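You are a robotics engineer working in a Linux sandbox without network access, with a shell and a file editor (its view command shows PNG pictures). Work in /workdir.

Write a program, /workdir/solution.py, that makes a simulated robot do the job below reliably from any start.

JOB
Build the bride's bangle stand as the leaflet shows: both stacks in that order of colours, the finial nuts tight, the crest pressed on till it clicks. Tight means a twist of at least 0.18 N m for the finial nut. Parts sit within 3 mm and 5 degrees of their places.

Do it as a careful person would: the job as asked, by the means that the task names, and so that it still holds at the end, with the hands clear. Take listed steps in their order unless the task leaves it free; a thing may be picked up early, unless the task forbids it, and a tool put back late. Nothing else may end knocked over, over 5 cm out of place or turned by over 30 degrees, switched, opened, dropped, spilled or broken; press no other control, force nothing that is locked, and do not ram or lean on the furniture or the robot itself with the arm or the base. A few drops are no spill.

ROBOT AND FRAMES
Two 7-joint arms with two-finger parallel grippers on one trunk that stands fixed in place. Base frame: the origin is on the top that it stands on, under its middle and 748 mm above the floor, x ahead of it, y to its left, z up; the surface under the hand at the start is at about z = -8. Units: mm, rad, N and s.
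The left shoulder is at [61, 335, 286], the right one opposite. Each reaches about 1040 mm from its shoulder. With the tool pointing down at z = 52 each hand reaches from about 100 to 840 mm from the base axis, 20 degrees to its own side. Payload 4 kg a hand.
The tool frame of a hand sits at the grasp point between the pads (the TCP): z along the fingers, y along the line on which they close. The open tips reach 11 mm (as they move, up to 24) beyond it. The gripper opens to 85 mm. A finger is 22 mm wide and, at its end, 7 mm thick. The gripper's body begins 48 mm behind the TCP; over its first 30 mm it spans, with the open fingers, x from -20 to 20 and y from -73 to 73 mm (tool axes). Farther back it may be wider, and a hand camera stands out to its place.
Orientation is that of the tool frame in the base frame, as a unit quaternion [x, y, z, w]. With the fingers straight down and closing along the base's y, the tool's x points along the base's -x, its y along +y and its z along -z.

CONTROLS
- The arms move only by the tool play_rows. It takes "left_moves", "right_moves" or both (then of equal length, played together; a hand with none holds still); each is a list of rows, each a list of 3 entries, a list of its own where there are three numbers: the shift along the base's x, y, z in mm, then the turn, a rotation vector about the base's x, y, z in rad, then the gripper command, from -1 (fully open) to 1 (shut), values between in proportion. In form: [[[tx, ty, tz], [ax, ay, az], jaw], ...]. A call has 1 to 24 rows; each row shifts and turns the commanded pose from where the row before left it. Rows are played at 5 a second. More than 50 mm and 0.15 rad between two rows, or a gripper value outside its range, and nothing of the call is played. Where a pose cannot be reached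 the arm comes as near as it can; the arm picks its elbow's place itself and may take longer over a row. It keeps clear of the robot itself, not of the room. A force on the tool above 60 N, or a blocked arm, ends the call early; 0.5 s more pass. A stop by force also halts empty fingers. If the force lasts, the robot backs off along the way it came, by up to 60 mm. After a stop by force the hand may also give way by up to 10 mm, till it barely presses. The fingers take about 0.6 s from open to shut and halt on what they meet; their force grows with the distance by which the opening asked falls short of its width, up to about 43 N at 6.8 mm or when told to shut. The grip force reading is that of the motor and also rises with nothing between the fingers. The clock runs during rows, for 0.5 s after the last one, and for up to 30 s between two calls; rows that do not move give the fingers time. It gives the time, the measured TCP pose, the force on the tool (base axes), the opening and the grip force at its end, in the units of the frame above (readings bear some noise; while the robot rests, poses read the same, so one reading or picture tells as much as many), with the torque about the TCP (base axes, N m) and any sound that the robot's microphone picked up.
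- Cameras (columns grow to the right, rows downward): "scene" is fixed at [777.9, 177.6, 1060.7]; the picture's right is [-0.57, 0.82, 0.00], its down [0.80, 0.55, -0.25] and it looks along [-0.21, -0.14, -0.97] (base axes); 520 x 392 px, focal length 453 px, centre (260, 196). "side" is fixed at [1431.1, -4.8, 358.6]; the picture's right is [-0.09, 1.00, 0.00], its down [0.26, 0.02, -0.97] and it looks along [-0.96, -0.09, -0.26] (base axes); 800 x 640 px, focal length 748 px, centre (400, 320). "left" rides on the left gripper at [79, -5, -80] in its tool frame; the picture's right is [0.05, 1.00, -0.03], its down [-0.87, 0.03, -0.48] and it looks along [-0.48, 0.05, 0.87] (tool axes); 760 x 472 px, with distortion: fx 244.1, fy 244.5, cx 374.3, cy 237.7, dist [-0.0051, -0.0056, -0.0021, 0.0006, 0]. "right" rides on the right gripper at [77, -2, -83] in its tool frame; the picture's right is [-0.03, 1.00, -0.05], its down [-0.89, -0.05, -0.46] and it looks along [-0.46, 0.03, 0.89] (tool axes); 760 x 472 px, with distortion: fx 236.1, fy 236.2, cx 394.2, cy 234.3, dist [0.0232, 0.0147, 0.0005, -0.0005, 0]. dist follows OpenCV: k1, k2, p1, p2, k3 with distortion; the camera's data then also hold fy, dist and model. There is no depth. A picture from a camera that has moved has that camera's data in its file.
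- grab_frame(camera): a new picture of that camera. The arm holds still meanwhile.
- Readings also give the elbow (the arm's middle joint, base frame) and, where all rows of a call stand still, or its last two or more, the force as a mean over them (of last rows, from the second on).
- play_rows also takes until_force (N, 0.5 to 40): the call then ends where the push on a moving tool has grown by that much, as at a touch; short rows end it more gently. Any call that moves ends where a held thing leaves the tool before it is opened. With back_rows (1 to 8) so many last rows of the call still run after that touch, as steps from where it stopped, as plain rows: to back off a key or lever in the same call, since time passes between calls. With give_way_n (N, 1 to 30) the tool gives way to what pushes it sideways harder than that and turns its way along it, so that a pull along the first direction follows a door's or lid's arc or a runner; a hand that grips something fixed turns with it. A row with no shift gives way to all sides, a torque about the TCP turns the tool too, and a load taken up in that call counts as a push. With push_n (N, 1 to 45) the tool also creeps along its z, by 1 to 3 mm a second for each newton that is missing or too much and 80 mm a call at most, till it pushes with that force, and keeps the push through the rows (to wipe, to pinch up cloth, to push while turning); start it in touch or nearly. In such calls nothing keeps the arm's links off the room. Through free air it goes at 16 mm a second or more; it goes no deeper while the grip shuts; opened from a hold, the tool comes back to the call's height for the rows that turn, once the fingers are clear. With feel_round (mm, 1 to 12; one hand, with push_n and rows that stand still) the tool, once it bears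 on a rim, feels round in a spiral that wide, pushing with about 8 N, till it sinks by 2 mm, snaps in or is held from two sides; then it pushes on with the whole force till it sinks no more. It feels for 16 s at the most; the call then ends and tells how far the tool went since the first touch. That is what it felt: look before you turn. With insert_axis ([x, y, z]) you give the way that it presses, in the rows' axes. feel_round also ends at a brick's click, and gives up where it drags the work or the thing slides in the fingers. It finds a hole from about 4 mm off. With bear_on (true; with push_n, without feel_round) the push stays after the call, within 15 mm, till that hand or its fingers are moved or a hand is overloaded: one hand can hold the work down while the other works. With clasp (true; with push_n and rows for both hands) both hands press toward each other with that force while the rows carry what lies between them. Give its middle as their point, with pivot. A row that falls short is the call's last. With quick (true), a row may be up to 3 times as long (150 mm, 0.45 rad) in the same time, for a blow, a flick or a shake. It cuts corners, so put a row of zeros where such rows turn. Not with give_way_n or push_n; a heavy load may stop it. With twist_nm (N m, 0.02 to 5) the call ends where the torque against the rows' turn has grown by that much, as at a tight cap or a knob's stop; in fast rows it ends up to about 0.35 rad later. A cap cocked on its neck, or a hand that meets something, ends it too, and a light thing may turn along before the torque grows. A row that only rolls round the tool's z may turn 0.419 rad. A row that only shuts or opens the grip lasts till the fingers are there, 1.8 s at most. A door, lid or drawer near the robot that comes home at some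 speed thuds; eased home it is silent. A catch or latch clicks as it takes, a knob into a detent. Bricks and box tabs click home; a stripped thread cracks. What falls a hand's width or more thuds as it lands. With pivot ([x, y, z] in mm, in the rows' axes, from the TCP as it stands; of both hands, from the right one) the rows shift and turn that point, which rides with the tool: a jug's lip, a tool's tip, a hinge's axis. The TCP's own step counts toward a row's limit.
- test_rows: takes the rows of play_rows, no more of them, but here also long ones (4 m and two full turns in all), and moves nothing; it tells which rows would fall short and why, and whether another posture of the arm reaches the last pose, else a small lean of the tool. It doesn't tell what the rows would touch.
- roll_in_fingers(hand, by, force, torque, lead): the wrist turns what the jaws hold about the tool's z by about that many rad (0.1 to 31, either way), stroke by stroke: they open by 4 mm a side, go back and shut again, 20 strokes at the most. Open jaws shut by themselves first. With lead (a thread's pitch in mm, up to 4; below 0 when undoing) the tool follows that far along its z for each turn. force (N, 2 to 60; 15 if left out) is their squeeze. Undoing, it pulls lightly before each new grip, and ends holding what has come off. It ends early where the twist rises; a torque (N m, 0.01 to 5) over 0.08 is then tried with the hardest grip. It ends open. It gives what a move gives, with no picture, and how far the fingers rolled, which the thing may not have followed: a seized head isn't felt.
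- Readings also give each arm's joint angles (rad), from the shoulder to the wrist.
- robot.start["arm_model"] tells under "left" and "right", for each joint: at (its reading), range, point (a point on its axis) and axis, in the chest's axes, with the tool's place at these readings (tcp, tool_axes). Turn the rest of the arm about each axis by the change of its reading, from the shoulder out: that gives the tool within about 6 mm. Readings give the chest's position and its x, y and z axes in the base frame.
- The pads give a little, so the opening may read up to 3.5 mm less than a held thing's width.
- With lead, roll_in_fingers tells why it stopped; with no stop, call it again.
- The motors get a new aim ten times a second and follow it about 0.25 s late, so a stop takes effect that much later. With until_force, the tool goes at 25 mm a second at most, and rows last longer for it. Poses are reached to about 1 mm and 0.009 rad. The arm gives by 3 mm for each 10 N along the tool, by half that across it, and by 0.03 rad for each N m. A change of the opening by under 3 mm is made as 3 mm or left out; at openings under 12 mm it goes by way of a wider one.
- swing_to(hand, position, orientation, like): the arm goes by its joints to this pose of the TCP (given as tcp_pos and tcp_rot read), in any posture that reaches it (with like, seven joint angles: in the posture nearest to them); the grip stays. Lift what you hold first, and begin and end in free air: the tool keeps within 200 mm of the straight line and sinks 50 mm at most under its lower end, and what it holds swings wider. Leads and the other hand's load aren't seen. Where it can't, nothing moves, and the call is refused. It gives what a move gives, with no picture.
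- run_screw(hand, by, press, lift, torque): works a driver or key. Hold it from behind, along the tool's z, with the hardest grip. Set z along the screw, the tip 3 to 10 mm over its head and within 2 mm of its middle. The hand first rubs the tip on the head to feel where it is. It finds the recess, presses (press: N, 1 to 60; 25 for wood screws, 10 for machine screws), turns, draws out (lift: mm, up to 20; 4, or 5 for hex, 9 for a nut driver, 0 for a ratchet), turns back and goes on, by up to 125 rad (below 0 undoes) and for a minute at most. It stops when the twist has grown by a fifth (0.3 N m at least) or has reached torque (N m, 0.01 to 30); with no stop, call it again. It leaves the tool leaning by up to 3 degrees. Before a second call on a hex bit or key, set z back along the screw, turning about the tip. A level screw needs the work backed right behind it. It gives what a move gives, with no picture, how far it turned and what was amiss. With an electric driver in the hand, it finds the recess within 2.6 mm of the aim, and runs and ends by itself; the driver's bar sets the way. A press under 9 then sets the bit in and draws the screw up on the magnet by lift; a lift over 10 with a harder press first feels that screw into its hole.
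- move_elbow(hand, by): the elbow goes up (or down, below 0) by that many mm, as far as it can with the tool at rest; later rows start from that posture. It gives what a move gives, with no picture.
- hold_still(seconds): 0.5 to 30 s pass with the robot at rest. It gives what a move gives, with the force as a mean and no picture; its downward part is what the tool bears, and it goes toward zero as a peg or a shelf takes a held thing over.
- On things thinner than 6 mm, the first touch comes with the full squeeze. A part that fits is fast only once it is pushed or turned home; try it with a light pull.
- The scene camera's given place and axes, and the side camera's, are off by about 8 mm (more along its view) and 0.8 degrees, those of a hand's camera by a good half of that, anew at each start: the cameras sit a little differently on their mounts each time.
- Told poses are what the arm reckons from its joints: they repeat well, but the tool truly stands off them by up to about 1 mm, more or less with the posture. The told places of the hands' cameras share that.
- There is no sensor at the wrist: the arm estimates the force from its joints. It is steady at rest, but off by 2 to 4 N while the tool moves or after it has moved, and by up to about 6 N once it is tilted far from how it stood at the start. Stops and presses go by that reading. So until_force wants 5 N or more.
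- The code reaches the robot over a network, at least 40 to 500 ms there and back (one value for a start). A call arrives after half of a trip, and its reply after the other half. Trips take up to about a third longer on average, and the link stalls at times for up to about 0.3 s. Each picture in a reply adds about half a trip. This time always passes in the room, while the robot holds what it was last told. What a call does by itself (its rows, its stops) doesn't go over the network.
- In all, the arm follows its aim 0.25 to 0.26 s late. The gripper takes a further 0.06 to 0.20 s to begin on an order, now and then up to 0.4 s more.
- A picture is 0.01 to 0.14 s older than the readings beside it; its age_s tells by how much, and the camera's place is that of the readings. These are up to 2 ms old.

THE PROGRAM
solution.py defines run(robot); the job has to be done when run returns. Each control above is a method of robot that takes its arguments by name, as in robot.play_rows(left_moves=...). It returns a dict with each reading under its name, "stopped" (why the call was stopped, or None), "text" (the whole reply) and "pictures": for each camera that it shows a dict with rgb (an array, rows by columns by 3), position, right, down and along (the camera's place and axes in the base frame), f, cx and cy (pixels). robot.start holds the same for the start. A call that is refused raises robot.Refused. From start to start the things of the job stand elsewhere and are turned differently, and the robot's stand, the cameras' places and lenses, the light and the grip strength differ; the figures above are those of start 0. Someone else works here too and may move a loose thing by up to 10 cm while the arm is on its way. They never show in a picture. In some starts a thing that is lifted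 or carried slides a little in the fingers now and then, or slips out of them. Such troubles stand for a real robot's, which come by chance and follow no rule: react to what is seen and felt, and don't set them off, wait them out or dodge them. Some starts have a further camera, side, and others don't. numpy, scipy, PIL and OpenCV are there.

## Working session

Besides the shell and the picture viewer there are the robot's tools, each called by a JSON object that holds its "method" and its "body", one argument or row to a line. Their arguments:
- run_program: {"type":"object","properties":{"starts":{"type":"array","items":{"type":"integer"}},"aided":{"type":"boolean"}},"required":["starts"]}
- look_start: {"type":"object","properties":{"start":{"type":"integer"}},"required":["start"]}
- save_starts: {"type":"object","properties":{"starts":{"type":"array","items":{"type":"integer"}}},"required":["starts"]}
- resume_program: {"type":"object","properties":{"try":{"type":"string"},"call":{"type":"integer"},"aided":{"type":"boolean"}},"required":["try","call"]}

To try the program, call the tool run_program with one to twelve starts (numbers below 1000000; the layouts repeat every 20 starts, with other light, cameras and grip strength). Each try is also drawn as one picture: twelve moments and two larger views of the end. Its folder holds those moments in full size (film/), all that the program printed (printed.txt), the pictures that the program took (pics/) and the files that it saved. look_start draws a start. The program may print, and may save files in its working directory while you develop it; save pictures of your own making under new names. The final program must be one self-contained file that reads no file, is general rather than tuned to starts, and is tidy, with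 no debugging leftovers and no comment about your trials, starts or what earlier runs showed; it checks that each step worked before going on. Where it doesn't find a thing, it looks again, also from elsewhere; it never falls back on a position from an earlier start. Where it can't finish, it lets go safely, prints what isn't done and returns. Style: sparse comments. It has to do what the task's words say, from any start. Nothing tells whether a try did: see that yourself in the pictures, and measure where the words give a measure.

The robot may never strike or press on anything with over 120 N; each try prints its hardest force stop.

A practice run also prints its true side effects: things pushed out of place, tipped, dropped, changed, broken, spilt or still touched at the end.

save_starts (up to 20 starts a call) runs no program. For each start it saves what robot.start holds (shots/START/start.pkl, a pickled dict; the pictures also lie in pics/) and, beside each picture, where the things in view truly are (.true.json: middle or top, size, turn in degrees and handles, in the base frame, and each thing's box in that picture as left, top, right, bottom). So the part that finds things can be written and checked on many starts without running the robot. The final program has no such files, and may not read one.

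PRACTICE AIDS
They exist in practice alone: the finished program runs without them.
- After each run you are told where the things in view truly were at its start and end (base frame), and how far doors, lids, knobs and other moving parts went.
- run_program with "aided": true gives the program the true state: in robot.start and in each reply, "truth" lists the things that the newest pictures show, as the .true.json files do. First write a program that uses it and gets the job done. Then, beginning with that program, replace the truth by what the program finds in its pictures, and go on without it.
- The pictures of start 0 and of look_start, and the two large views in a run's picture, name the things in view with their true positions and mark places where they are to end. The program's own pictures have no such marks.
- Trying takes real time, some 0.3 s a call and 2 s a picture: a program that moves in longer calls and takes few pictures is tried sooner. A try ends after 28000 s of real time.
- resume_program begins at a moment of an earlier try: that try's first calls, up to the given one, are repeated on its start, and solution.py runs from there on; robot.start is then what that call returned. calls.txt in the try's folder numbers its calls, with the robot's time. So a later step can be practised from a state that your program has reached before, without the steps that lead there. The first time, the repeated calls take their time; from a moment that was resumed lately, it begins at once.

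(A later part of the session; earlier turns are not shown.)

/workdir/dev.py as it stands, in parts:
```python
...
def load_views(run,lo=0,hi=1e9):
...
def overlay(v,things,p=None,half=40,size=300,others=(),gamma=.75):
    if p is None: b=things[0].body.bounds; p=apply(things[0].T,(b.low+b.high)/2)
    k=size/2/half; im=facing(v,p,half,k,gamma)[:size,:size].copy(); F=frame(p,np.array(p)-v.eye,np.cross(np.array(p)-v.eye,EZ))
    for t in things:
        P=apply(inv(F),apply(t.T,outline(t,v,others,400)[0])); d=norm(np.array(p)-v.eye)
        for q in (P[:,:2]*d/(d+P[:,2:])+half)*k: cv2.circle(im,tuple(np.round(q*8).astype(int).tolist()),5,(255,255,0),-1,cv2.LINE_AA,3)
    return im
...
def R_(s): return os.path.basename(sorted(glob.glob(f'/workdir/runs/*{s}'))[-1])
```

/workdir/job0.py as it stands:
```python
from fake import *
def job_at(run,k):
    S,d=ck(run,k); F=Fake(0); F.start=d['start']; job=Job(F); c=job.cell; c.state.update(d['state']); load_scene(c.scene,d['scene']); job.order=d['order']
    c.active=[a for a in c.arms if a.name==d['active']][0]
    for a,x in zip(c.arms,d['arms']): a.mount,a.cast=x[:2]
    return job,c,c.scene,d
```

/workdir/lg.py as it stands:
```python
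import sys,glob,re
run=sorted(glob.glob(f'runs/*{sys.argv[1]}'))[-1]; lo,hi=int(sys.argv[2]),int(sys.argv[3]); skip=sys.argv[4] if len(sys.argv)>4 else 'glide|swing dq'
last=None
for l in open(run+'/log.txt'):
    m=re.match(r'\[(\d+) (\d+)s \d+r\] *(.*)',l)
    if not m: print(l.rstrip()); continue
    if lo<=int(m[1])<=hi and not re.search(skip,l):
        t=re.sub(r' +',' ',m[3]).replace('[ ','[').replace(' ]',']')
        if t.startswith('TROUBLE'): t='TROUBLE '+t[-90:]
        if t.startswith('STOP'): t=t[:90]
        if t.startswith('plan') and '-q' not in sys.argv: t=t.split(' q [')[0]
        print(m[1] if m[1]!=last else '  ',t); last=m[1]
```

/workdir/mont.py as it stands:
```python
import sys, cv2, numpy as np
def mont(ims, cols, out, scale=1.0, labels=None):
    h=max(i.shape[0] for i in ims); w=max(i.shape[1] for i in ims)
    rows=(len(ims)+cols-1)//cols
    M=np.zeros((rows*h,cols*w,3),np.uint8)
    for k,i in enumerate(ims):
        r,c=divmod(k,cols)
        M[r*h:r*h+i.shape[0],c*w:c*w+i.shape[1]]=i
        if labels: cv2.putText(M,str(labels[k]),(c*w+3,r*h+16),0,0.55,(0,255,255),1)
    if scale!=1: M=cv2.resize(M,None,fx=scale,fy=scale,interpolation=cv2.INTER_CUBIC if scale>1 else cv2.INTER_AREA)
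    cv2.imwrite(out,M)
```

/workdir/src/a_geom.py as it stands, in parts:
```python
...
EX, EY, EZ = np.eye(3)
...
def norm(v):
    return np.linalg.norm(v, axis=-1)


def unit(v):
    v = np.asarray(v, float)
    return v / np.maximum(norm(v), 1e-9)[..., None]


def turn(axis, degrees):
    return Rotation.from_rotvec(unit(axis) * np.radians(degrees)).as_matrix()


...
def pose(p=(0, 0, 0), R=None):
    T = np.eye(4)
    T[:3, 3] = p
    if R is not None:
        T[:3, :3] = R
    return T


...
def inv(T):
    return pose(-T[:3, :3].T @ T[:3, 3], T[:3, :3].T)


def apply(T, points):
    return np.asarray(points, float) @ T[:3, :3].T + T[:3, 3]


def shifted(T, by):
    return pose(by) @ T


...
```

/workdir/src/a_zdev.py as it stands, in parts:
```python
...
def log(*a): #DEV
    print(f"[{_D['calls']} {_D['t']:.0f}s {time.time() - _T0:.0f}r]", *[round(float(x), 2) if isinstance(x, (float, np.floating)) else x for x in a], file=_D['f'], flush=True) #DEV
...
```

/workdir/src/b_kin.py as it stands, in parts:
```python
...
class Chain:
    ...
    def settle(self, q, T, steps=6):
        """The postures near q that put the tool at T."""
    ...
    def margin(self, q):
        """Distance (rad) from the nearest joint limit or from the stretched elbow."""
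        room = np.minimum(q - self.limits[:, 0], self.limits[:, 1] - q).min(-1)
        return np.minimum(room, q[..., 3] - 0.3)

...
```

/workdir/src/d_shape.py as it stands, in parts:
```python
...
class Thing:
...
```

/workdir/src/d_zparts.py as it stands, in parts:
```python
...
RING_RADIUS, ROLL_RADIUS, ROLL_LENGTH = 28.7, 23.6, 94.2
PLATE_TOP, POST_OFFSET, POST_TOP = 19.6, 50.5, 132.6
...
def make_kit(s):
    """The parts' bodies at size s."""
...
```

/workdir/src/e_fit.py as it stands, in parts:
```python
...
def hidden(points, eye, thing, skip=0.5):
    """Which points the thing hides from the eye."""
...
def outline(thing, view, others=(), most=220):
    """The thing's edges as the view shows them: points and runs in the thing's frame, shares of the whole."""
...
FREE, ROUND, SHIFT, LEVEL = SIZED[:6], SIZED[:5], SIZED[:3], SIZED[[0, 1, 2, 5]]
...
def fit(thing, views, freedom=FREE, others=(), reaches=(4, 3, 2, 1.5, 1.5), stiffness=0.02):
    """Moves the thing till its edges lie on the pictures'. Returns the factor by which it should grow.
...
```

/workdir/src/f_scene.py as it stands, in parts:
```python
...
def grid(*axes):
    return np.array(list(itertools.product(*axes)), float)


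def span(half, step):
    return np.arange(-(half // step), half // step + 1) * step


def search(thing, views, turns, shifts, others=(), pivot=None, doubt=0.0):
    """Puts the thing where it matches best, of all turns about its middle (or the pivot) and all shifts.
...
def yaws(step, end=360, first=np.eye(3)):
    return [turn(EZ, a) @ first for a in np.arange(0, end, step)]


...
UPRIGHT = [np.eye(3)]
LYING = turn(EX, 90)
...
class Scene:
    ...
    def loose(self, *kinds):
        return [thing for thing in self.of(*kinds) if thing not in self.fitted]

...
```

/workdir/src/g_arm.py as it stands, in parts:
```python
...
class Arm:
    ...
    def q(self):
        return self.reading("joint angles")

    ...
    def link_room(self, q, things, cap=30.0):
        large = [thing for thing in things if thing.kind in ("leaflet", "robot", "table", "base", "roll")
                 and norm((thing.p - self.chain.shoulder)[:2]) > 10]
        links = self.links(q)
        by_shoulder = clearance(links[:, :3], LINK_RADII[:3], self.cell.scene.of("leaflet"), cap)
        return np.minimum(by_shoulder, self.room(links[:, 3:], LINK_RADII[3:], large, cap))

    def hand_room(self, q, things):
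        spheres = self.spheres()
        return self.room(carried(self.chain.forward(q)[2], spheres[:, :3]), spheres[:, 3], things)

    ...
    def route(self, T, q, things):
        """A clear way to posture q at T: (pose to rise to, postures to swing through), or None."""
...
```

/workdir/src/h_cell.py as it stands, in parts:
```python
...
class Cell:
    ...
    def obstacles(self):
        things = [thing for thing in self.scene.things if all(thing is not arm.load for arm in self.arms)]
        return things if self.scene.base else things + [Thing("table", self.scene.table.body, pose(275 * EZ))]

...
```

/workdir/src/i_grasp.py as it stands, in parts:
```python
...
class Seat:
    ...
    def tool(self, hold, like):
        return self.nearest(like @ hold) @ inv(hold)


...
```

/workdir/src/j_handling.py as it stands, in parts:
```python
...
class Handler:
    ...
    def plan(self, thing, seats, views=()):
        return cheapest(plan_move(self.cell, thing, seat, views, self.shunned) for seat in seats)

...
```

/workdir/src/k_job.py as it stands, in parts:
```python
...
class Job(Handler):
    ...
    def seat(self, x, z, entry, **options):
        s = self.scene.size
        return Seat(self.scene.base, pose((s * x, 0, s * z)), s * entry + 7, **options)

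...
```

View /workdir/v/a.png

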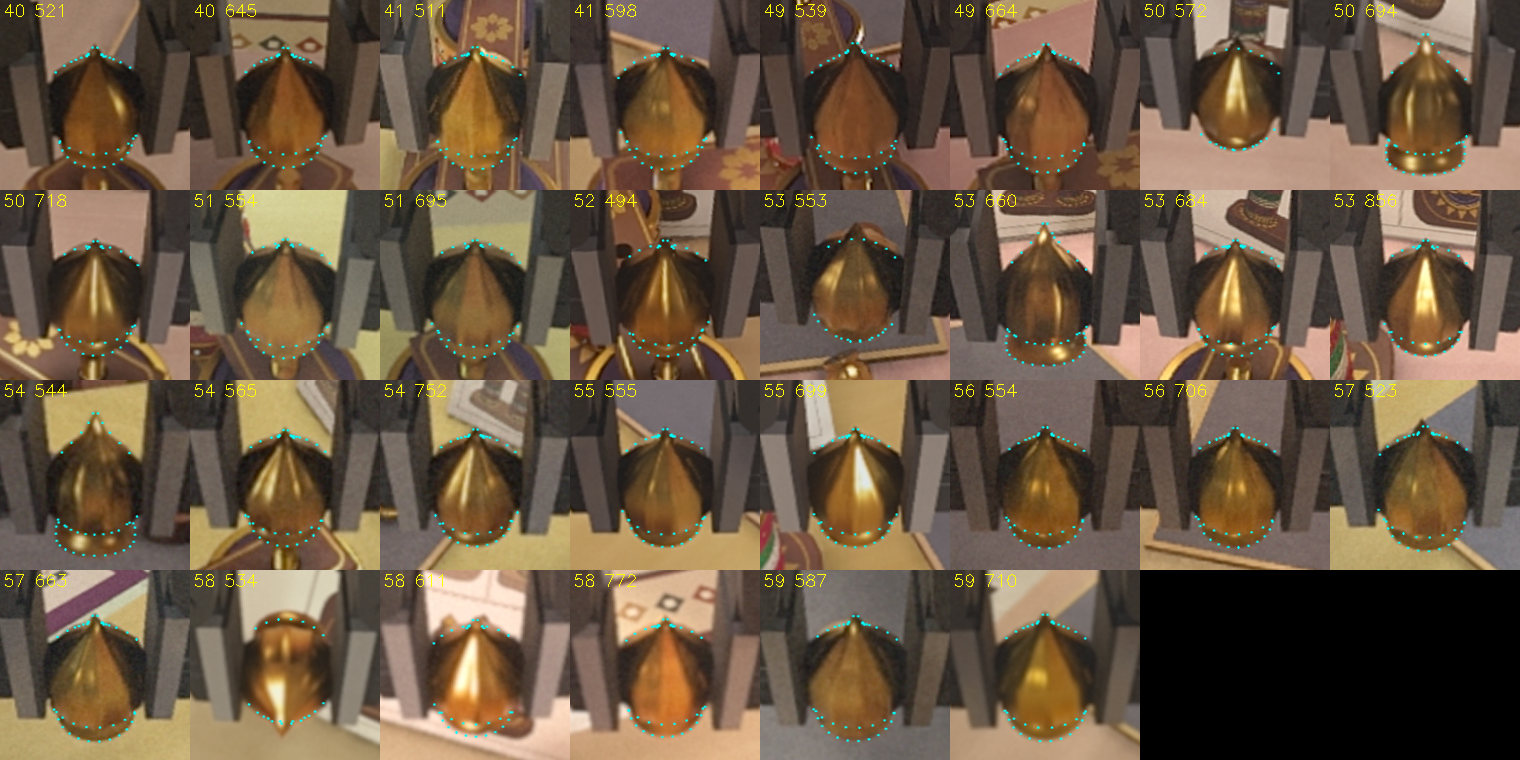

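```bash
cd /workdir && cat > t24.py <<'EOF'
from dev import *
def extent(t,views):
    tot=0
    for v in views:
        p,runs,l=outline(t,v,(),220)
        edges=t.body.edges; sight=unit(apply(inv(t.T),v.eye)-edges[:,:3]); a,b=np.sum(edges[:,6:9]*sight,1),np.sum(edges[:,9:12]*sight,1)
        drawn=((a>0)!=(b>0))|((np.minimum(a,b)>0.12)&(edges[:,12]>0)); e=edges[drawn]; P=apply(t.T,e[:,:3])
        tot+=(norm(np.cross(e[:,3:6],sight[drawn]))*~hidden(P,v.eye,t)).sum()*l.sum()
    return tot
for run,ns in (('start53',(553,)),('start50',(572,)),('start58',(534,591)),('start59',(691,)),('start55',(555,))):
    V=load_views(R_(run),ns[0],ns[-1])
    for n in ns:
        v=V[n]; r=v.rec; tool=r['T']; out=[]
        for a in list(span(30,6))+[-70,-80,-90,-100]:
            t=Thing('nut',make_kit(r['size'])['nut'],r['T']@r['hold'])
            search(t,[v],[turn(tool[:3,1],a)],grid(span(9,.75),span(.75,.75),span(9,1.5))@tool[:3,:3].T)
            fit(t,[v],SHIFT,reaches=(2,1.5),stiffness=.3); out.append((a,t.quality,extent(t,[v])))
        o=np.array(out); print(run,n); print(o[:,0]); print(o[:,1]); print(o[:,2].round()); print(((o[:,1]-.2)*o[:,2]).round(1))
V=load_views(R_('start58'),515,526); vs=list(V.values())[-2:]; print(list(V))
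r=vs[-1].rec; body=make_kit(r['size'])['nut']; ims=[]
for turns in (UPRIGHT,yaws(10,first=LYING),yaws(10,first=turn(EX,128))):
    t=Thing('nut',body,pose((358.17,-355.06,14.32-17.3))); search(t,vs,turns,grid(span(6,1),span(6,1),span(8,2))); fit(t,vs,ROUND if len(turns)>1 else SHIFT)
    print(t.middle,t.axis,t.quality,extent(t,vs)); ims+=[overlay(v,[t],np.array([358,-355,10]),28,240) for v in vs]
mont(ims,6,'v/a.png')
EOF
python3 t24.py;  python3 lg.py 015_start58 0 526 'glide|swing' | grep -i 'seen nut' | cut -c1-200
```

```text
start53 553
[ -30.  -24.  -18.  -12.   -6.    0.    6.   12.   18.   24.   30.  -70.  -80.  -90. -100.]
[0.48 0.46 0.47 0.47 0.5  0.54 0.49 0.42 0.43 0.39 0.33 0.33 0.27 0.26 0.19]
[51. 48. 48. 49. 49. 62. 79. 90. 85. 88. 88. 81. 87. 90. 91.]
[14.1 12.4 13.  13.1 14.5 20.9 22.4 19.9 19.4 17.1 11.3 10.2  6.1  5.1 -0.5]
start50 572
[ -30.  -24.  -18.  -12.   -6.    0.    6.   12.   18.   24.   30.  -70.  -80.  -90. -100.]
[0.51 0.51 0.54 0.56 0.54 0.6  0.59 0.55 0.51 0.55 0.37 0.32 0.33 0.29 0.29]
[50. 49. 45. 42. 47. 63. 75. 81. 82. 85. 86. 74. 82. 79. 79.]
[15.5 15.  15.1 15.1 16.1 25.1 29.4 27.9 25.7 29.3 14.4  8.9 10.2  7.5  7.1]
start58 534
[ -30.  -24.  -18.  -12.   -6.    0.    6.   12.   18.   24.   30.  -70.  -80.  -90. -100.]
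[0.45 0.45 0.44 0.32 0.48 0.48 0.44 0.33 0.34 0.21 0.29 0.54 0.42 0.36 0.33]
[50. 45. 45. 45. 47. 63. 78. 77. 75. 87. 84. 86. 89. 92. 95.]
[12.4 11.3 11.   5.6 13.4 17.9 18.3  9.7 10.4  0.9  7.2 29.5 20.  14.7 12.5]
start58 591
[ -30.  -24.  -18.  -12.   -6.    0.    6.   12.   18.   24.   30.  -70.  -80.  -90. -100.]
[0.42 0.48 0.55 0.58 0.58 0.59 0.58 0.57 0.58 0.57 0.49 0.24 0.21 0.17 0.25]
[ 93.  85.  72.  54.  51.  49.  49.  53.  55.  75.  85.  85.  85.  80. 124.]
[20.1 23.8 25.1 20.4 19.3 18.8 18.7 19.3 20.8 27.8 24.9  3.4  0.6 -2.   6.6]
start59 691
[ -30.  -24.  -18.  -12.   -6.    0.    6.   12.   18.   24.   30.  -70.  -80.  -90. -100.]
[0.39 0.4  0.39 0.39 0.45 0.55 0.53 0.54 0.47 0.51 0.52 0.28 0.29 0.24 0.26]
[ 88.  92.  87.  84.  75.  62.  47.  49.  48.  48.  49.  87.  98. 125. 120.]
[17.  18.7 16.8 16.4 18.7 21.6 15.5 16.9 12.7 15.1 16.   6.5  9.3  5.   7.3]
start55 555
[ -30.  -24.  -18.  -12.   -6.    0.    6.   12.   18.   24.   30.  -70.  -80.  -90. -100.]
[0.48 0.52 0.6  0.51 0.49 0.54 0.44 0.44 0.38 0.37 0.33 0.44 0.32 0.29 0.21]
[50. 50. 63. 76. 85. 89. 86. 93. 88. 99. 95. 79. 86. 81. 93.]
[13.8 16.  25.5 23.3 25.  29.8 21.  22.7 16.  16.4 11.8 18.8 10.1  7.4  1.3]
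[519, 522, 525]
[ 358.28 -355.08   14.43] [0. 0. 1.] 0.5048269522058144 233.33538558333547
[ 360.61 -358.18   11.21] [ 0.53 -0.85 -0.03] 0.6180141554518879 242.55143237877118
[ 354.36 -357.56    6.36] [-0.71 -0.26 -0.65] 0.4211244633715361 330.77411305762007
   seen nut [360.43 -357.81 12.43] [0.56 -0.8 0.22] q 0.51 foot 0.41 [0.35 0.58 4.66] 0.99 4
   seen nut [531.76 -358.66 18.44] [0.97 0.24 0.02] q 0.61 foot 7.71 [0.3 0.47 4.53] 0.88 4
   seen nut [591.99 138.12 9.75] [-0.97 0.23 0.01] q 0.3 foot -0.94 [0.16 0.22 4.49] 0.59 4
   seen nut [575.23 142.62 19.43] [0.54 0.78 0.32] q 0.37 foot 6.1 [0.15 0.2 4.33] 0.45 4
   seen nut [359.28 -358.19 8.31] [0.26 -0.79 -0.56] q 0.45 foot 0.19 [0.34 0.59 4.68] 0.97 4
   seen nut [524.14 -365. 11.17] [-0.36 -0.58 -0.73] q 0.43 foot 1.18 [0.32 0.57 4.57] 0.87 4
   seen nut [588.83 139.27 11.1] [-0.82 0.4 -0.41] q 0.35 foot 2.81 [0.18 0.2 4.48] 0.45 4
   seen nut [535.24 -356.13 7.65] [0.79 -0.05 -0.62] q 0.31 foot -0.68 [0.28 0.46 4.42] 0.65 3
   seen nut [358.59 -355.19 13.46] [0. -0. 1.] q 0.6 foot -2.22 [0.32 0.57 4.72] 0.96 4
   seen nut [528.72 -359.37 20.12] [0. -0. 1.] q 0.52 foot 4.44 [0.32 0.57 4.61] 0.89 4
   seen nut [575.94 136.18 25.15] [0. -0. 1.] q 0.35 foot 9.47 [0.14 0.21 4.33] 0.5 4
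   seen nut [587.25 139.09 25.64] [-0. -0. 1.] q 0.31 foot 9.96 [0.17 0.21 4.33] 0.47 4
   seen nut [532.36 -358.8 20.23] [0.95 0.3 -0.02] q 0.34 foot 9.63 [0.3 0.48 4.4] 0.65 2
   seen nut [531.16 -355.47 18.58] [0.97 0.24 0.01] q 0.61 foot 7.87 [0.32 0.52 4.43] 0.93 2
   seen nut [531.07 -355.4 19.49] [0.94 0.26 0.23] q 0.55 foot 7.36 [0.31 0.5 4.44] 0.82 2
   seen nut [524.69 -355.66 20.19] [-0.91 0.31 0.26] q 0.38 foot 7.49 [0.3 0.46 4.38] 0.74 2
   seen nut [602.59 -377.13 16.58] [0.93 -0.23 0.28] q 0.37 foot 3.71 [0.04 -0.1 4.33] 0.3 2
   seen nut [530.38 -354.22 16.15] [0.77 0.47 -0.43] q 0.39 foot 8.06 [0.33 0.55 4.45] 0.94 2
   seen nut [523.15 -354.07 11.39] [-0.43 0.25 -0.87] q 0.41 foot -0.88 [0.37 0.65 4.41] 0.93 2
   seen nut [598.97 -413.17 5.85] [-0.22 -0.87 -0.44] q 0.27 foot -2.3 [0.04 -0.07 4.51] 0.22 2
   seen nut [527.73 -356.13 20.97] [-0. 0. 1.] q 0.52 foot 5.29 [0.37 0.65 4.45] 0.94 2
   seen nut [601.61 -383.32 20.74] [0. -0. 1.] q 0.27 foot 5.06 [0.02 -0.09 4.31] 0.14 2
   seen nut [519.92 -353.46 16.37] [-0. 0. 1.] q 0.25 foot 0.69 [0.34 0.57 4.49] 0.72 2
525 seen nut [358.17 -355.06 14.32] [0. 0. 1.] q 0.5 foot -1.36 [0.44 0.67 4.6] 0.96 2
```

View /workdir/v/a.png

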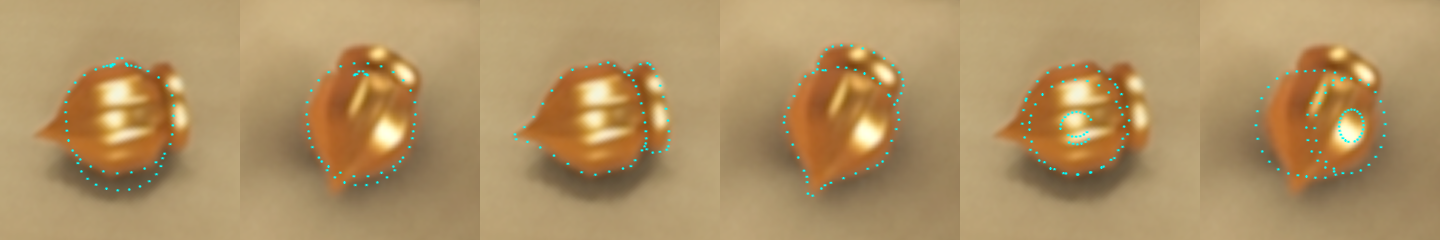

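```bash
cd /workdir && cat > t25.py <<'EOF'
from dev import *
import re
for run in sorted(os.listdir('runs')):
    if not run.startswith('015'): continue
    ns=[int(l.split()[0][1:]) for l in open(f'runs/{run}/log.txt') if ' plan nut' in l]
    V=load_views(run,400); keys=list(V)
    for n in ns:
        i=keys.index(n); vs=[V[keys[i-1]],V[n]]; r=V[n].rec; body=make_kit(r['size'])['nut']
        T=min((T for k,T in r['things'] if k=='nut'),key=lambda T:norm(T[:3,3]-r['T'][:3,3])); m=Thing('nut',body,T).middle; out=[]
        for turns in (UPRIGHT,yaws(15,first=LYING),yaws(20,first=turn(EX,128))):
            t=Thing('nut',body,pose(m-17.3*EZ)); search(t,vs,turns,grid(span(4,1),span(4,1),span(6,2))); fit(t,vs,ROUND if len(turns)>1 else SHIFT); out+=[t.quality]
        print(run[-2:],n,round(T[2,2],1),np.array(out),end=' | ',flush=True)
    print()
EOF
python3 t25.py
```

```text
50 521 0.0 [0.5  0.58 0.34] | 50 544 -0.0 [0.46 0.54 0.44] | 50 564 1.0 [0.66 0.43 0.46] | 50 669 -0.0 [0.47 0.61 0.41] | 50 687 0.0 [0.47 0.54 0.41] | 50 707 1.0 [0.66 0.4  0.36] | 
51 525 0.1 [0.41 0.64 0.41] | 51 543 1.0 [0.57 0.23 0.24] | 51 647 0.0 [0.38 0.6  0.31] | 51 667 0.0 [0.32 0.55 0.37] | 51 684 1.0 [0.35 0.2  0.27] | 
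52 483 1.0 [0.64 0.35 0.37] | 52 633 0.1 [0.4  0.46 0.41] | 52 655 0.1 [0.45 0.61 0.33] | 
53 521 0.0 [0.52 0.61 0.43] | 53 542 1.0 [0.58 0.35 0.32] | 53 624 -0.7 [0.49 0.39 0.64] | 53 652 0.0 [0.47 0.56 0.46] | 53 672 1.0 [0.57 0.34 0.36] | 53 804 -0.7 [0.52 0.49 0.6 ] | 53 827 -0.0 [0.44 0.6  0.41] | 53 846 1.0 [0.56 0.35 0.32] | 
54 513 -0.0 [0.41 0.57 0.32] | 54 535 0.0 [0.43 0.47 0.38] | 54 554 1.0 [0.51 0.32 0.35] | 54 646 -0.0 [0.33 0.5  0.36] | 54 666 -0.0 [0.45 0.52 0.4 ] | 54 702 -0.6 [0.3  0.31 0.48] | 54 726 0.0 [0.45 0.63 0.4 ] | 54 743 1.0 [0.53 0.35 0.37] | 
55 499 0.0 [0.39 0.59 0.37] | 55 526 0.0 [0.39 0.56 0.37] | 55 547 1.0 [0.63 0.41 0.36] | 55 650 0.0 [0.44 0.63 0.34] | 55 669 0.0 [0.5  0.62 0.42] | 55 690 1.0 [0.63 0.39 0.41] | 
56 521 -0.0 [0.31 0.5  0.31] | 56 544 1.0 [0.63 0.38 0.38] | 56 657 0.3 [0.4  0.62 0.39] | 56 680 0.6 [0.47 0.4  0.37] | 56 698 1.0 [0.66 0.37 0.38] | 
57 494 0.0 [0.42 0.61 0.35] | 57 514 1.0 [0.63 0.36 0.33] | 57 619 0.0 [0.52 0.61 0.4 ] | 57 636 -0.0 [0.43 0.58 0.39] | 57 654 1.0 [0.62 0.37 0.33] | 
58 525 1.0 [0.5  0.62 0.43] | 58 582 0.3 [0.47 0.61 0.41] | 58 603 1.0 [0.63 0.4  0.44] | 58 723 0.0 [0.48 0.63 0.41] | 58 744 -0.0 [0.43 0.64 0.36] | 58 763 1.0 [0.68 0.41 0.39] | 
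59 561 0.1 [0.48 0.59 0.4 ] | 59 577 1.0 [0.73 0.28 0.35] | 59 684 -0.1 [0.42 0.6  0.43] | 59 701 1.0 [0.71 0.48 0.43] | 
```

```bash
cd /workdir && python3 lg.py 015_start52 755 890 'glide|swing|seen (nut|holder)|seen crest.* q 0.[0-3]' | cut -c1-200 | head -70
```

```text
755 sits 0.41 [0.94 -0.5 -0.31] 1.18
   == checkpoint 17
   == crest
762 seen crest [150.99 21.92 1.19] [0.94 0.31 -0.13] q 0.7 foot 1.65 [0.34 0.62 4.54] 0.91 2
   TROUBLE o grasp the {NAMES[thing.kind]}") <run_path>.Trouble: there is no room to grasp the crest 
763 REARRANGE crest
772 seen crest [150.35 21.1 1.09] [0.94 0.3 -0.12] q 0.67 foot 1.54 [0.29 0.57 4.63] 0.84 3
778 seen crest [151.04 21.3 1.28] [0.94 0.32 -0.14] q 0.7 foot 1.88 [0.32 0.61 4.62] 0.93 2
   plan crest right cost 3.9 slack 15.0 take [158.24 23.66 20.31] [0.32 -0.95 -0.01] 18.12 leave [261.47 -200.53 27.91] 17.0
780 lower [0.26 0.14 -0.01] [-0.1 1. 0.4] 50.4
781 grip crest 34.74 34.0 29.1 [0.36 0.34 0.29] [-0.5 0. -0.7]
785 hold crest 0.57 [0.09 -0.73 0.1] [0.01 0.46 0.11] 0.58 [0.32 -0.78 -0.1] [-0.01 0.74 0.16] 
789 STOP play_rows stopped in row 10 (right hand): the force on the tool changed by as much as
   lower [0.33 -0.07 3.03] [0.1 -0.9 -1.1] 34.0
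795 seen crest [254.51 -204.31 8.22] [0.87 0.46 -0.14] q 0.67 foot 9.36 [0.33 0.49 4.35] 0.89 2
   plan crest right cost 7.15 slack 15.0 take [263.99 -196.37 29.56] [0.48 -0.87 0.11] 38.8 leave [226.15 -37.14 43.07] 60.0
798 lower [0.01 0.57 0.64] [0.8 -2.4 1.7] 50.0
799 grip crest 34.74 34.0 29.0 [0.01 0.67 0.84] [0.5 -2.4 1.5]
800 STOP play_rows stopped in row 5 (right hand): the held thing left the tool; the commanded 
   TROUBLE d]} slipped out of the fingers") <run_path>.Slipped: the crest slipped out of the fingers 
813 seen crest [260.38 -202.64 15.86] [0.78 0.45 -0.44] q 0.42 foot 12.29 [0.1 0.19 4.63] 0.46 4
   seen crest [258.87 -203.27 8.04] [0.84 0.53 -0.11] q 0.69 foot 7.79 [0.2 0.39 4.79] 0.73 4
   seen crest [267.9 -194.8 6.87] [-0.58 -0.81 0.14] q 0.43 foot 2.79 [0.01 -0.08 4.59] 0.24 4
   seen crest [258.87 -203.27 8.03] [0.84 0.53 -0.11] q 0.69 foot 7.76 [0.2 0.39 4.79] 0.74 4
   seen crest [269.22 -195.52 6.33] [-0.73 -0.67 0.13] q 0.4 foot 2.53 [0.01 -0.08 4.6] 0.25 4
   sought crest [254.16 -203.82 3.81] found
820 seen crest [259.05 -203.42 9.49] [0.84 0.53 -0.1] q 0.62 foot 9.22 [0.24 0.45 4.59] 0.76 2
   plan crest right cost 6.67 slack 15.0 take [273.17 -196.43 26.34] [-0.52 0.85 0.08] 55.89 leave [219.07 -27.94 48.1] 40.0
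822 lower [-0.87 0.13 -0.34] [0.1 -2.8 2.] 50.4
823 grip crest 34.74 34.4 29.5 [-0.47 -0.17 0.06] [1. -3. 1.8]
829 hold crest 0.54 [-0.24 -0.41 -0.17] [-0.17 -0.67 0.16] 0.56 [0.07 -0.47 -0.51] [-0.19 -4.71 0.13] 
831 hold crest 0.55 [-0.07 0.01 0.01] [-0.21 -0.27 0.16] 0.55 [0.13 -0.01 -0.21] [-0.22 -2.87 0.18] 
834 STOP play_rows stopped in row 7 (right hand): the force on the tool changed by as much as 
   lower [-0.32 0.17 9.84] [0.7 -0.9 2.5] 34.4
835 STOP play_rows stopped in row 3 (right hand): it sank and bears again, or is held from two
   FEEL ['the right tool went since the first touch: [-2.5, -2.9, -7.3]']
845 seen crest [199.04 -38.72 27.8] [-0. 0. 1.] q 0.47 foot 5.44 [0.3 0.4 4.15] 0.7 2
   plan crest left cost 2.28 slack 15.0 take [199.04 -38.72 42.82] [-0.88 -0.48 -0.] 0.0 leave [464.69 87.79 154.81] 0.0
849 STOP play_rows stopped in row 11 (left hand): the force on the tool changed by as much as 
   lower [0.16 0.42 3.68] [-0.4 1.4 1.6] 20.0
   TROUBLE  the {NAMES[thing.kind]}") <run_path>.Trouble: the fingers met something beside the crest 
856 seen crest [199.24 -38.63 27.71] [-0. -0. 1.] q 0.45 foot 5.35 [0.31 0.39 4.12] 0.68 2
   plan crest left cost 5.23 slack 15.0 take [199.24 -38.63 42.73] [-0.87 -0.49 -0.] 0.0 leave [464.69 87.79 154.81] 0.0
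858 STOP play_rows stopped in row 12 (left hand): the force on the tool changed by as much as 
   lower [0.76 0.33 3.57] [-1.9 1.3 1.6] 20.0
   TROUBLE  the {NAMES[thing.kind]}") <run_path>.Trouble: the fingers met something beside the crest 
865 seen crest [199.17 -38.42 27.1] [-0. -0. 1.] q 0.43 foot 4.74 [0.3 0.39 4.18] 0.7 2
   seen crest [204. -38.25 33.05] [-0. -0. 1.] q 0.66 foot 10.68 [0.29 0.4 4.08] 0.75 2
   plan crest left cost 7.59 slack 15.0 take [204. -38.25 48.06] [-0.85 -0.53 -0.] 0.0 leave [464.69 87.79 154.81] 0.0
868 lower [0.1 -0.25 -0.46] [-1. 1.4 -1.4] 19.6
869 grip crest 5.11 5.6 46.5 [-0.1 -0.05 -0.66] [-1.1 2.1 -0.9]
875 hold crest 0.32 [-0. 0.44 0.03] [-0.03 0.7 0.] 0.31 [-0.07 0.05 0.1] [-0.05 0.85 0.] 
877 hold crest 0.25 [-0.11 -0.08 -0.08] [0. 0.05 0.] 0.25 [-0.12 -0.07 -0.11] [0. 0. -0.] 
   base 0.49 [0.18 0.05 -0.01] 0.19
880 lower [-0.02 -0.11 0.62] [-0.7 0.5 -0.4] 5.6
881 press 15 [0.08 -0.21 -0.68]
882 HEARD snap
   press 25 [-0.22 -0.11 -1.78]
887 sits 0.51 [0.3 -0.57 -0.52] 0.08
   seen crest [465.18 87.27 139.26] [0. 0. 1.] q 0.51 foot 116.9 [0.45 0.64 4.26] 0.86 1
890 END 0 102.94 359940
```

```bash
cd /workdir && grep -B1 'FEEL' runs/015*/log.txt | grep -v '^--' | grep FEEL | sed 's#runs/015_start##; s#/log.txt.##; s/ [0-9]*s [0-9]*r\]//; s/the .* tool went since the first touch//' | cut -c1-100; python3 lg.py 015_start59 826 930 'glide|swing|seen (nut|holder)|seen crest.* q 0.[0-4]' | cut -c1-180 | head -50
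```

```text
50[499    FEEL [': [1.1, 1.7, -9.4]']
50[722    FEEL [': [1.4, 1.9, -4.6]']
52[499    FEEL [': [3.0, 8.9, -2.0]']
52[835    FEEL [': [-2.5, -2.9, -7.3]']
53[498    FEEL [': [-1.1, 1.5, -10.4]']
54[906    FEEL [': [1.3, 0.7, -5.2]']
56[863    FEEL [': [2.0, -2.5, -7.4]']
58[539    FEEL [': [3.8, 0.1, -5.1]']
59[899    FEEL [': [-1.7, -3.4, -8.0]']
827 seen crest [404.09 -220.8 8.15] [0.89 -0.46 0.03] q 0.69 foot 2.24 [0.25 0.79 4.52] 0.88 3
832 seen crest [403.81 -221.33 7.58] [0.88 -0.47 0.01] q 0.56 foot 2.04 [0.3 0.83 4.42] 0.92 2
   plan crest right cost 4.16 slack 15.0 take [382.94 -210.27 25.5] [0.47 0.88 0.] 0.34 leave [525.38 -261.39 33.19] 7.19
834 STOP play_rows stopped in row 6 (right hand): the force on the tool changed by as much as 
   lower [0.06 0.47 3.] [0.5 -1.2 1.6] 32.3
   TROUBLE  the {NAMES[thing.kind]}") <run_path>.Trouble: the fingers met something beside the crest 
835 REARRANGE crest
842 seen crest [403.88 -220.82 8.37] [0.88 -0.48 0.02] q 0.76 foot 2.42 [0.17 0.76 4.89] 0.75 3
847 seen crest [403.51 -220.76 8.27] [0.89 -0.47 -0.] q 0.56 foot 2.88 [0.31 0.82 4.42] 0.92 2
   plan crest right cost 7.14 slack 15.0 take [382.73 -209.83 26.36] [0.47 0.89 0.] 0.11 leave [525.35 -261.39 33.19] 7.17
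850 STOP play_rows stopped in row 6 (right hand): the force on the tool changed by as much as 
   lower [-0.13 0.33 2.04] [-0.4 -0.2 1.] 32.3
851 grip crest 17.7 18.2 33.5 [-0.03 0.53 2.04] [0.3 0.4 0.5]
856 hold crest 0.39 [-0.07 -0.33 0.04] [0.02 0.15 0.11] 0.38 [-0.18 -0.32 0.11] [0.02 0.24 0.11] 
862 STOP play_rows stopped in row 10 (right hand): the force on the tool changed by as much as
   lower [0.37 0.64 2.96] [0.9 -1.1 0.8] 18.2
869 seen crest [525.38 -239.28 10.86] [0.01 1. -0.08] q 0.67 foot 6.33 [0.13 0.41 4.8] 0.58 2
   TROUBLE o grasp the {NAMES[thing.kind]}") <run_path>.Trouble: there is no room to grasp the crest 
870 REARRANGE crest
877 seen crest [525.91 -239.02 11.55] [-0. 0.99 -0.12] q 0.7 foot 7.85 [0.21 0.67 4.53] 0.82 3
884 seen crest [525.73 -239.22 11.23] [-0.03 1. -0.09] q 0.61 foot 7.18 [0.16 0.53 4.74] 0.81 2
   plan crest right cost 6.61 slack 15.0 take [526.81 -226.42 31.32] [-1. -0.02 0.07] 45.24 leave [441.03 -171.96 48.02] 50.0
886 lower [-0.11 0.52 -1.12] [-0.2 0.3 0.3] 51.5
887 grip crest 36.25 36.0 35.7 [-0.91 0.42 -0.52] [0.2 -0.1 0.4]
893 hold crest 0.47 [0.37 -0.26 0.28] [-0.13 0.69 0.16] 0.49 [-0.18 -0.04 1.49] [-0.07 2.32 0.07] 
895 hold crest 0.46 [-0.14 -0.56 -0.14] [-0.02 -0.36 0.05] 0.47 [-0.18 -0.53 -0.16] [-0.04 -0.21 0.06] 
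898 STOP play_rows stopped in row 7 (right hand): the force on the tool changed by as much as 
   lower [0.35 0.14 10.79] [-0.1 0.8 0.3] 36.0
899 STOP play_rows stopped in row 3 (right hand): it sank and bears again, or is held from two
   FEEL ['the right tool went since the first touch: [-1.7, -3.4, -8.0]']
907 seen crest [441.18 -194.23 37.69] [-0. -0. 1.] q 0.63 foot 10.7 [0.25 0.57 4.16] 0.83 2
   plan crest right cost 2.31 slack 15.0 take [441.18 -194.23 52.3] [0.04 -1. -0.] 0.0 leave [441.1 87.36 163.84] 0.0
909 lower [0.32 0.13 0.4] [1.7 0.5 0.1] 20.8
910 grip crest 5.33 5.9 43.4 [0.32 0.03 0.6] [1.6 0.4 0.4]
915 hold crest 0.26 [-0.27 -0.31 -0.21] [0.02 -0.46 0.] 0.27 [-0.35 -0.36 -0.23] [0.02 -0.55 0.] 
917 hold crest 0.26 [0.06 0.15 0.03] [-0.01 0.2 -0.] 0.27 [-0.04 0.1 0.21] [-0. 0.65 -0.] 
   base 0.4 [-0.25 -0.45 -0.] 0.26
919 STOP play_rows stopped in row 12 (right hand): the force on the tool changed by as much as
   lower [0.29 0.16 0.64] [1.5 0.5 0.6] 5.9
920 press 15 [0.39 0.46 -0.66]
921 HEARD snap
   press 25 [0.19 0.26 -1.66]
926 sits 0.6 [0.5 1.26 -0.53] 1.09
   seen crest [441.35 88.17 148.69] [0.01 0.01 1.] q 0.6 foot 121.69 [0.29 0.64 4.12] 0.91 1
929 END 0 113.34 360152
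```

```bash
cd /workdir && python3 lg.py 015_start55 88 160 'seen' | cut -c1-250 | head -50; grep -h TROUBLE runs/015_start55/log.txt | sed -n '2p;7p' | cut -c1-400
```

```text
88 glide 6 dq [-0.08 0.07 -0.16 -0.02 0.1 0.02 -0.07] miss [0.85 0.28]
89 icon [0.37 0.03] [205. 181. 174.] 220.29
   icon [0.04 0.08] [227. 202. 196.] 245.67
   icon [-0.21 0.17] [197. 188. 172.] 288.44
   icon [0.29 -0.02] [222. 196. 186.] 286.46
   icon [0.19 0.35] [205. 181. 174.] 253.27
   ['gold', 'red', 'white', 'green', 'red', 'gold'] {'roll': 2, 'ring': 12, 'bar': 1, 'crest': 1, 'holder': 1, 'nut': 2} 1.01
   == checkpoint 0
   == velvet roll 1
91 glide 15 dq [-0.07 0.01 -0.08 -0. 0.02 0. -0.02] miss [0.64 0.28]
93 glide 19 dq [-0.01 0.03 -0.03 -0.03 0.03 0.02 -0.01] miss [1.61 0.59]
94 TROUBLE f"no clear way for the {self.name} arm") <run_path>.NoWay: no clear way for the right arm 
97 glide 13 dq [-0.15 0.02 -0.26 -0.01 0.2 0.02 -0.14] miss [1.71 0.28]
100 glide 4 dq [-0.16 0.02 -0.28 -0.01 0.21 0.02 -0.15] miss [0.92 0.2]
101 plan roll right cost 1.51 slack 15.0 take [609.52 -311.28 81.4] [-0.87 0.5 -0.] 0.0 leave [327.41 -20.85 93.28] 0.0
104 lower [0.28 0.48 -0.5] [-0.3 -1.6 2.6] 63.2
105 grip roll 47.54 47.2 37.1 [0.28 0.28 -0.2] [-0.5 -1.4 2.9]
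108 glide 10 dq [-0.45 0.06 -0.62 -0.03 0.24 0.05 -0.24] miss [0.96 0.16]
110 glide 7 dq [-0.01 0.02 -0.01 -0.01 0.01 -0. -0.] miss [0.41 0.26]
111 hold roll 0.65 [-0.04 0.05 -0.05] [-0.01 0.32 0.01] 0.65 [-0.22 0.05 0.12] [-0.01 0.53 0.] 
113 glide 10 dq [-0.44 0.08 -0.6 -0.01 0.25 0.01 -0.24] miss [0.88 0.47]
114 hold roll 0.62 [0.1 -0.39 -0.07] [0.16 0.3 0.01] 0.62 [0.13 -0.39 -0.1] [0.16 0.27 0.01] 
   base 0.57 [0.16 0.07 -0.02] 0.01
116 lower [0.81 0.13 -0.36] [-0.5 -0.4 -0.2] 47.2
117 lower [-0.3 0.6 -0.23] [-0.6 0.8 -0.1] 47.2
121 glide 5 dq [0.01 0.01 0.02 -0.02 -0.01 -0. 0.02] miss [0.43 0.11]
122 sits 0.69 [0.02 0.64 -0.21] 0.54
   == checkpoint 1
   == velvet roll 2
   no way to a vantage
   no way to a vantage
   no way to a vantage
   no way to a vantage
   no way to a vantage
124 glide 11 dq [-0.18 0.16 -0.47 -0.03 0.47 0.06 -0.31] miss [1.71 0.28]
125 swing dq [0. -0. 0. 0. 0. -0. -0.]
127 TROUBLE f"no clear way for the {self.name} arm") <run_path>.NoWay: no clear way for the right arm 
130 glide 11 dq [0.15 -0.03 0.22 -0.02 -0.16 -0.04 0.15] miss [0.89 0.58]
131 TROUBLE f"no clear way for the {self.name} arm") <run_path>.NoWay: no clear way for the right arm 
134 glide 4 dq [0.01 0.02 0. -0.02 0.01 0. 0.] miss [1.78 0.49]
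135 TROUBLE f"no clear way for the {self.name} arm") <run_path>.NoWay: no clear way for the right arm 
138 glide 4 dq [-0.08 0.07 -0.14 -0.02 0.12 0.05 -0.1] miss [0.84 0.28]
139 TROUBLE f"no clear way for the {self.name} arm") <run_path>.NoWay: no clear way for the right arm 
142 glide 8 dq [-0.21 0.19 -0.42 -0.02 0.33 0.15 -0.28] miss [0.67 0.26]
143 swing dq [-0. 0. -0. -0. 0. 0. -0.]
144 TROUBLE f"no clear way for the {self.name} arm") <run_path>.NoWay: no clear way for the right arm 
147 glide 7 dq [-0.23 0.19 -0.44 -0.03 0.4 0.02 -0.37] miss [0.78 0.42]
148 swing dq [0. 0. -0. -0. 0.01 0. -0.01]
150 glide 3 dq [-0.01 0.02 -0.03 -0.01 0.03 -0. -0.02] miss [0.76 0.15]
151 plan roll right cost 2.92 slack 15.0 take [117.02 142.11 76.2] [0. 1. -0.] 30.0 leave [429.94 -0.5 95.83] 30.0
[127 184s 277r]    TROUBLE ove)                    ~~~~~~~~~~~~^^^^^^^^^^^^^^^^^^   File "solution.py", line 2258, in inspect     arm.travel(hover, move.take_posture)     ~~~~~~~~~~^^^^^^^^^^^^^^^^^^^^^^^^^^   File "solution.py", line 1742, in travel     raise NoWay(f"no clear way for the {self.name} arm") <run_path>.NoWay: no clear way for the right arm 
[509 671s 946r]    TROUBLE rom_matrix(goal[:3, :3]).as_quat().tolist()), goal)                               ^^^^^^^^^^^^^^^^^^^^^^^^^^^^^^^^^^^^^^^^^^^^^^^^^^^^^^^^^^^^^^^^^^   File "solution.py", line 1856, in call     raise NoWay(f"{control} was refused: {refusal}") from None <run_path>.NoWay: swing_to was refused: it found no way there; nothing moved 
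```

```bash
cd /workdir && cat > t26.py <<'EOF'
from job0 import *
import dev
job,c,S,d=job_at(R_('start55'),1)
V=load_views(R_('start55'),124,150)
a=c.arms[1]; t=S.loose('roll')[0]; seat=job.seat(50.5, PLATE_TOP + ROLL_LENGTH / 2, POST_TOP - PLATE_TOP)
things=c.obstacles()
for n,v in list(V.items())[:3]:
    r=v.rec; c.state['right_joint angles']=r['q']; c.state['right_tcp_pos']=r['T'][:3,3]; c.state['right_tcp_rot']=Rotation.from_matrix(r['T'][:3,:3]).as_quat()
    m=job.plan(t,[seat]); job.shunned.append(m.take); H=shifted(m.take,62*EZ); q=a.chain.settle(m.take_posture[None],H)
    print(n,m.arm.name,a.T[:3,3],a.q,'->',H[:3,3],q, a.route(H,m.take_posture,things) is not None)
    for nm,T,q0 in (('here',a.T,a.q),('goal',H,q[0])):
        qs=a.chain.settle(np.tile(q0,(6,1)),np.array([shifted(T,z*EZ) for z in (0,40,90,150,220,300)]))
        print('  ',nm,'hand',a.hand_room(qs,things),'other only',a.hand_room(qs,[]),'link',a.link_room(qs,things),'margin',a.chain.margin(qs))
    print([(x.kind,round(float(a.hand_room(q,[x])[0]))) for x in things if a.hand_room(q,[x])[0]<29][:6])
print(c.arms[0].q,c.arms[0].T[:3,3])
EOF
python3 t26.py; sed -n 60,95p src/d_zparts.py; python3 lg.py 015_start56 520 545 'seen' | cut -c1-200; grep -n -A3 '^52[5-9]\b\|^53[0-3]\b' runs/015_start56/calls.txt | cut -c1-300 | head -20
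```

```text
127 right [138.3 245.1 115. ] [ 1.01  0.9  -0.45  1.26 -0.05  1.05 -1.48] -> [112.79 141.05 134.84] [[ 1.46  0.57 -0.    1.67  0.    0.9  -1.46]] False
   here hand [26.54 26.54 25.27 16.54  8.79  6.39] other only [30.   30.   30.   21.96  8.79  6.39] link [30. 30. 30. 30. 30. 30.] margin [0.96 0.9  0.79 0.63 0.43 0.13]
   goal hand [30. 30. 30. 30. 30. 30.] other only [30. 30. 30. 30. 30. 30.] link [16.69  8.16 14.94 15.85 16.81 15.59] margin [0.86 0.92 0.89 0.72 0.51 0.24]
[]
131 right [166.7  45.7  97.2] [ 0.98  0.54 -0.43  1.98  0.35  0.69 -1.11] -> [112.79 141.05 134.84] [[ 1.46  0.57 -0.    1.67  0.    0.9  -0.93]] False
   here hand [21.72 24.63 24.63 24.63 24.63 24.63] other only [30. 30. 30. 30. 30. 30.] link [19.85 19.86 18.48 14.09 12.26 12.61] margin [0.55 0.6  0.68 0.79 0.68 0.43]
   goal hand [30. 30. 30. 30. 30. 30.] other only [30. 30. 30. 30. 30. 30.] link [16.67  8.14 14.92 15.83 16.79 15.57] margin [0.86 0.92 0.89 0.72 0.51 0.24]
[]
135 right [206.2  85.   96.5] [ 0.84  0.66 -0.58  1.81  0.48  0.82 -0.61] -> [112.79 141.05 134.84] [[ 1.46  0.57 -0.    1.67  0.    0.9  -0.41]] False
   here hand [30. 30. 30. 30. 30. 30.] other only [30. 30. 30. 30. 30. 30.] link [30. 30. 30. 30. 30. 30.] margin [0.72 0.77 0.84 0.82 0.62 0.37]
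   goal hand [23.69 23.69 23.69 30.   30.   30.  ] other only [30. 30. 30. 30. 30. 30.] link [16.66  8.12 14.9  15.81 16.76 15.55] margin [0.86 0.92 0.89 0.72 0.51 0.24]
[('robot', 24)]
[-0.65  0.16 -0.08  1.41  0.01  1.56 -0.48] [379.6 540.3 389.6]
                             (NUT_RADIUS, 18.8), (2.3, 29.5), (0, NUT_HEIGHT)], 24))
    leaf = np.array([(6.5, COLLAR_HEIGHT), (LEAF_HALF[0], LEAF_WIDEST), (12.1, 36.3), (0, CREST_HEIGHT)])
    jewel = [line for side in (-1, 1) for line in
             drawn([circle(14)[:, [0, 2, 1]] * (3.5, 0, 6) + (0, 2.9 * side, 27.5)], side * EY)]
    kit["crest"] = Body(lathe([(0, -PIN_LENGTH), (1.6, -PIN_LENGTH), (2.9, 1.6 - PIN_LENGTH), (2.9, 0), (COLLAR_RADIUS, 0),
                               (COLLAR_RADIUS, COLLAR_HEIGHT), (0, COLLAR_HEIGHT)], 20),
                        Prism(s * np.vstack([leaf, leaf[-2::-1] * [-1, 1]]), -LEAF_HALF[1] * s, LEAF_HALF[1] * s, turn(EX, 90)),
                        lines=jewel)
    kit["holder"] = Body(lathe([(3.4, 0), (12.3, 0), (12.3, HOLDER_HEIGHT), (3.4, HOLDER_HEIGHT)], 24))
    return kit


def make_sheet(s):
    """The leaflet's sheet with the lines between its panels."""
    lines = [[(-201, y, 0), (201, y, 0)] for y in (119.5, 32.3, -55.5, -143.3)]
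    lines += [[(x, 119.5, 0), (x, -55.5, 0)] for x in np.linspace(-201, 201, 6)]
    return Body(Prism(s * rectangle(*LEAFLET_HALF), -1.5, 0),
                lines=[np.concatenate(edge_pieces(*s * np.array(line), EZ, EZ, True)) for line in lines])


def make_easel(leaflet, table):
    ground = frame(np.append(leaflet.p[:2], table), EZ, leaflet.T[:3, 0])
    strut = Prism([(-75, 0), (85, 0), (45, 200)], -175, 175, np.array([EY, EZ, EX]).T)
    return Thing("easel", Body(Box((-212, -80, 0), (212, 110, 6)), strut), ground, berth=2.0)


def make_fixtures(shoulders):
    """The camera mast and the arms' feet."""
    mast = Body(Lathe([(0, -20), (55, -20), (55, 10), (49, 10), (49, 90), (0, 90)]), Box((-45, -30, 75), (85, 30, 130)),
                Prism([(-35, 100), (22, 100), (-150, 900), (-215, 900)], -20, 20, turn(EX, 90)))
    foot = Body(Box((-62, -62, -20), (62, 62, 6)), Lathe([(0, 0), (48, 0), (48, 200), (58, 250), (58, 345), (0, 345)]))
    return [Thing("robot", mast, pose(), 6.0)] + [Thing("robot", foot, pose((*at[:2], 0)), 8.0) for at in shoulders]


520 glide 2 dq [-0.24 0.08 -0.32 -0.01 0.09 -0.22 -0.04] miss [0.8 0.34]
521 plan nut right cost 4.87 slack 15.0 take [457.74 -359.92 33.71] [-0.85 0.53 -0.] 48.59 leave [560.24 -164.84 26.35] 40.0
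524 lower [-0.14 -0.48 -0.11] [1.2 1.6 1.5] 40.0
525 grip nut 24.78 24.1 35.5 [-0.04 -0.08 -0.41] [1.4 1.1 1.2]
527 TROUBLE ") from None <run_path>.NoWay: swing_to was refused: it found no way there; nothing moved 
529 TROUBLE ") from None <run_path>.NoWay: swing_to was refused: it found no way there; nothing moved 
531 TROUBLE ") from None <run_path>.NoWay: swing_to was refused: it found no way there; nothing moved 
533 swing dq [-0.02 -0. -0.04 0. 0.03 -0.02 -0.02]
534 hold nut 0.6 [-0.99 0.36 -0.9] [0. 1.71 0.01] 0.6 [-1.88 0.44 -0.18] [-0.01 -2.82 -0.01] 
537 STOP play_rows stopped in row 10 (right hand): the force on the tool changed by as much as
   lower [0.7 0.04 3.68] [-0.1 0.4 1.] 24.1
541 glide 7 dq [0.26 0.02 0.44 0.01 -0.38 0.04 0.3] miss [0.5 0.26]
543 glide 3 dq [0.26 0.05 0.44 0.02 -0.39 0.02 0.31] miss [1.62 0.2]
544 plan nut right cost 1.43 slack 15.0 take [560.03 -152.32 28.38] [0.94 -0.34 0.] 0.0 leave [443.88 -83.9 157.52] 0.0
525:525 614.4 s play_rows
526:526 616.0 s play_rows
527:527 617.1 s play_rows
528:528 618.5 s play_rows
529:529 619.8 s play_rows
530:530 631.8 s swing_to
531:531 631.9 s grab_frame
532:532 632.7 s play_rows
533:533 633.5 s play_rows
534-534 636.2 s play_rows
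535-535 637.2 s play_rows
536-536 639.7 s play_rows
```

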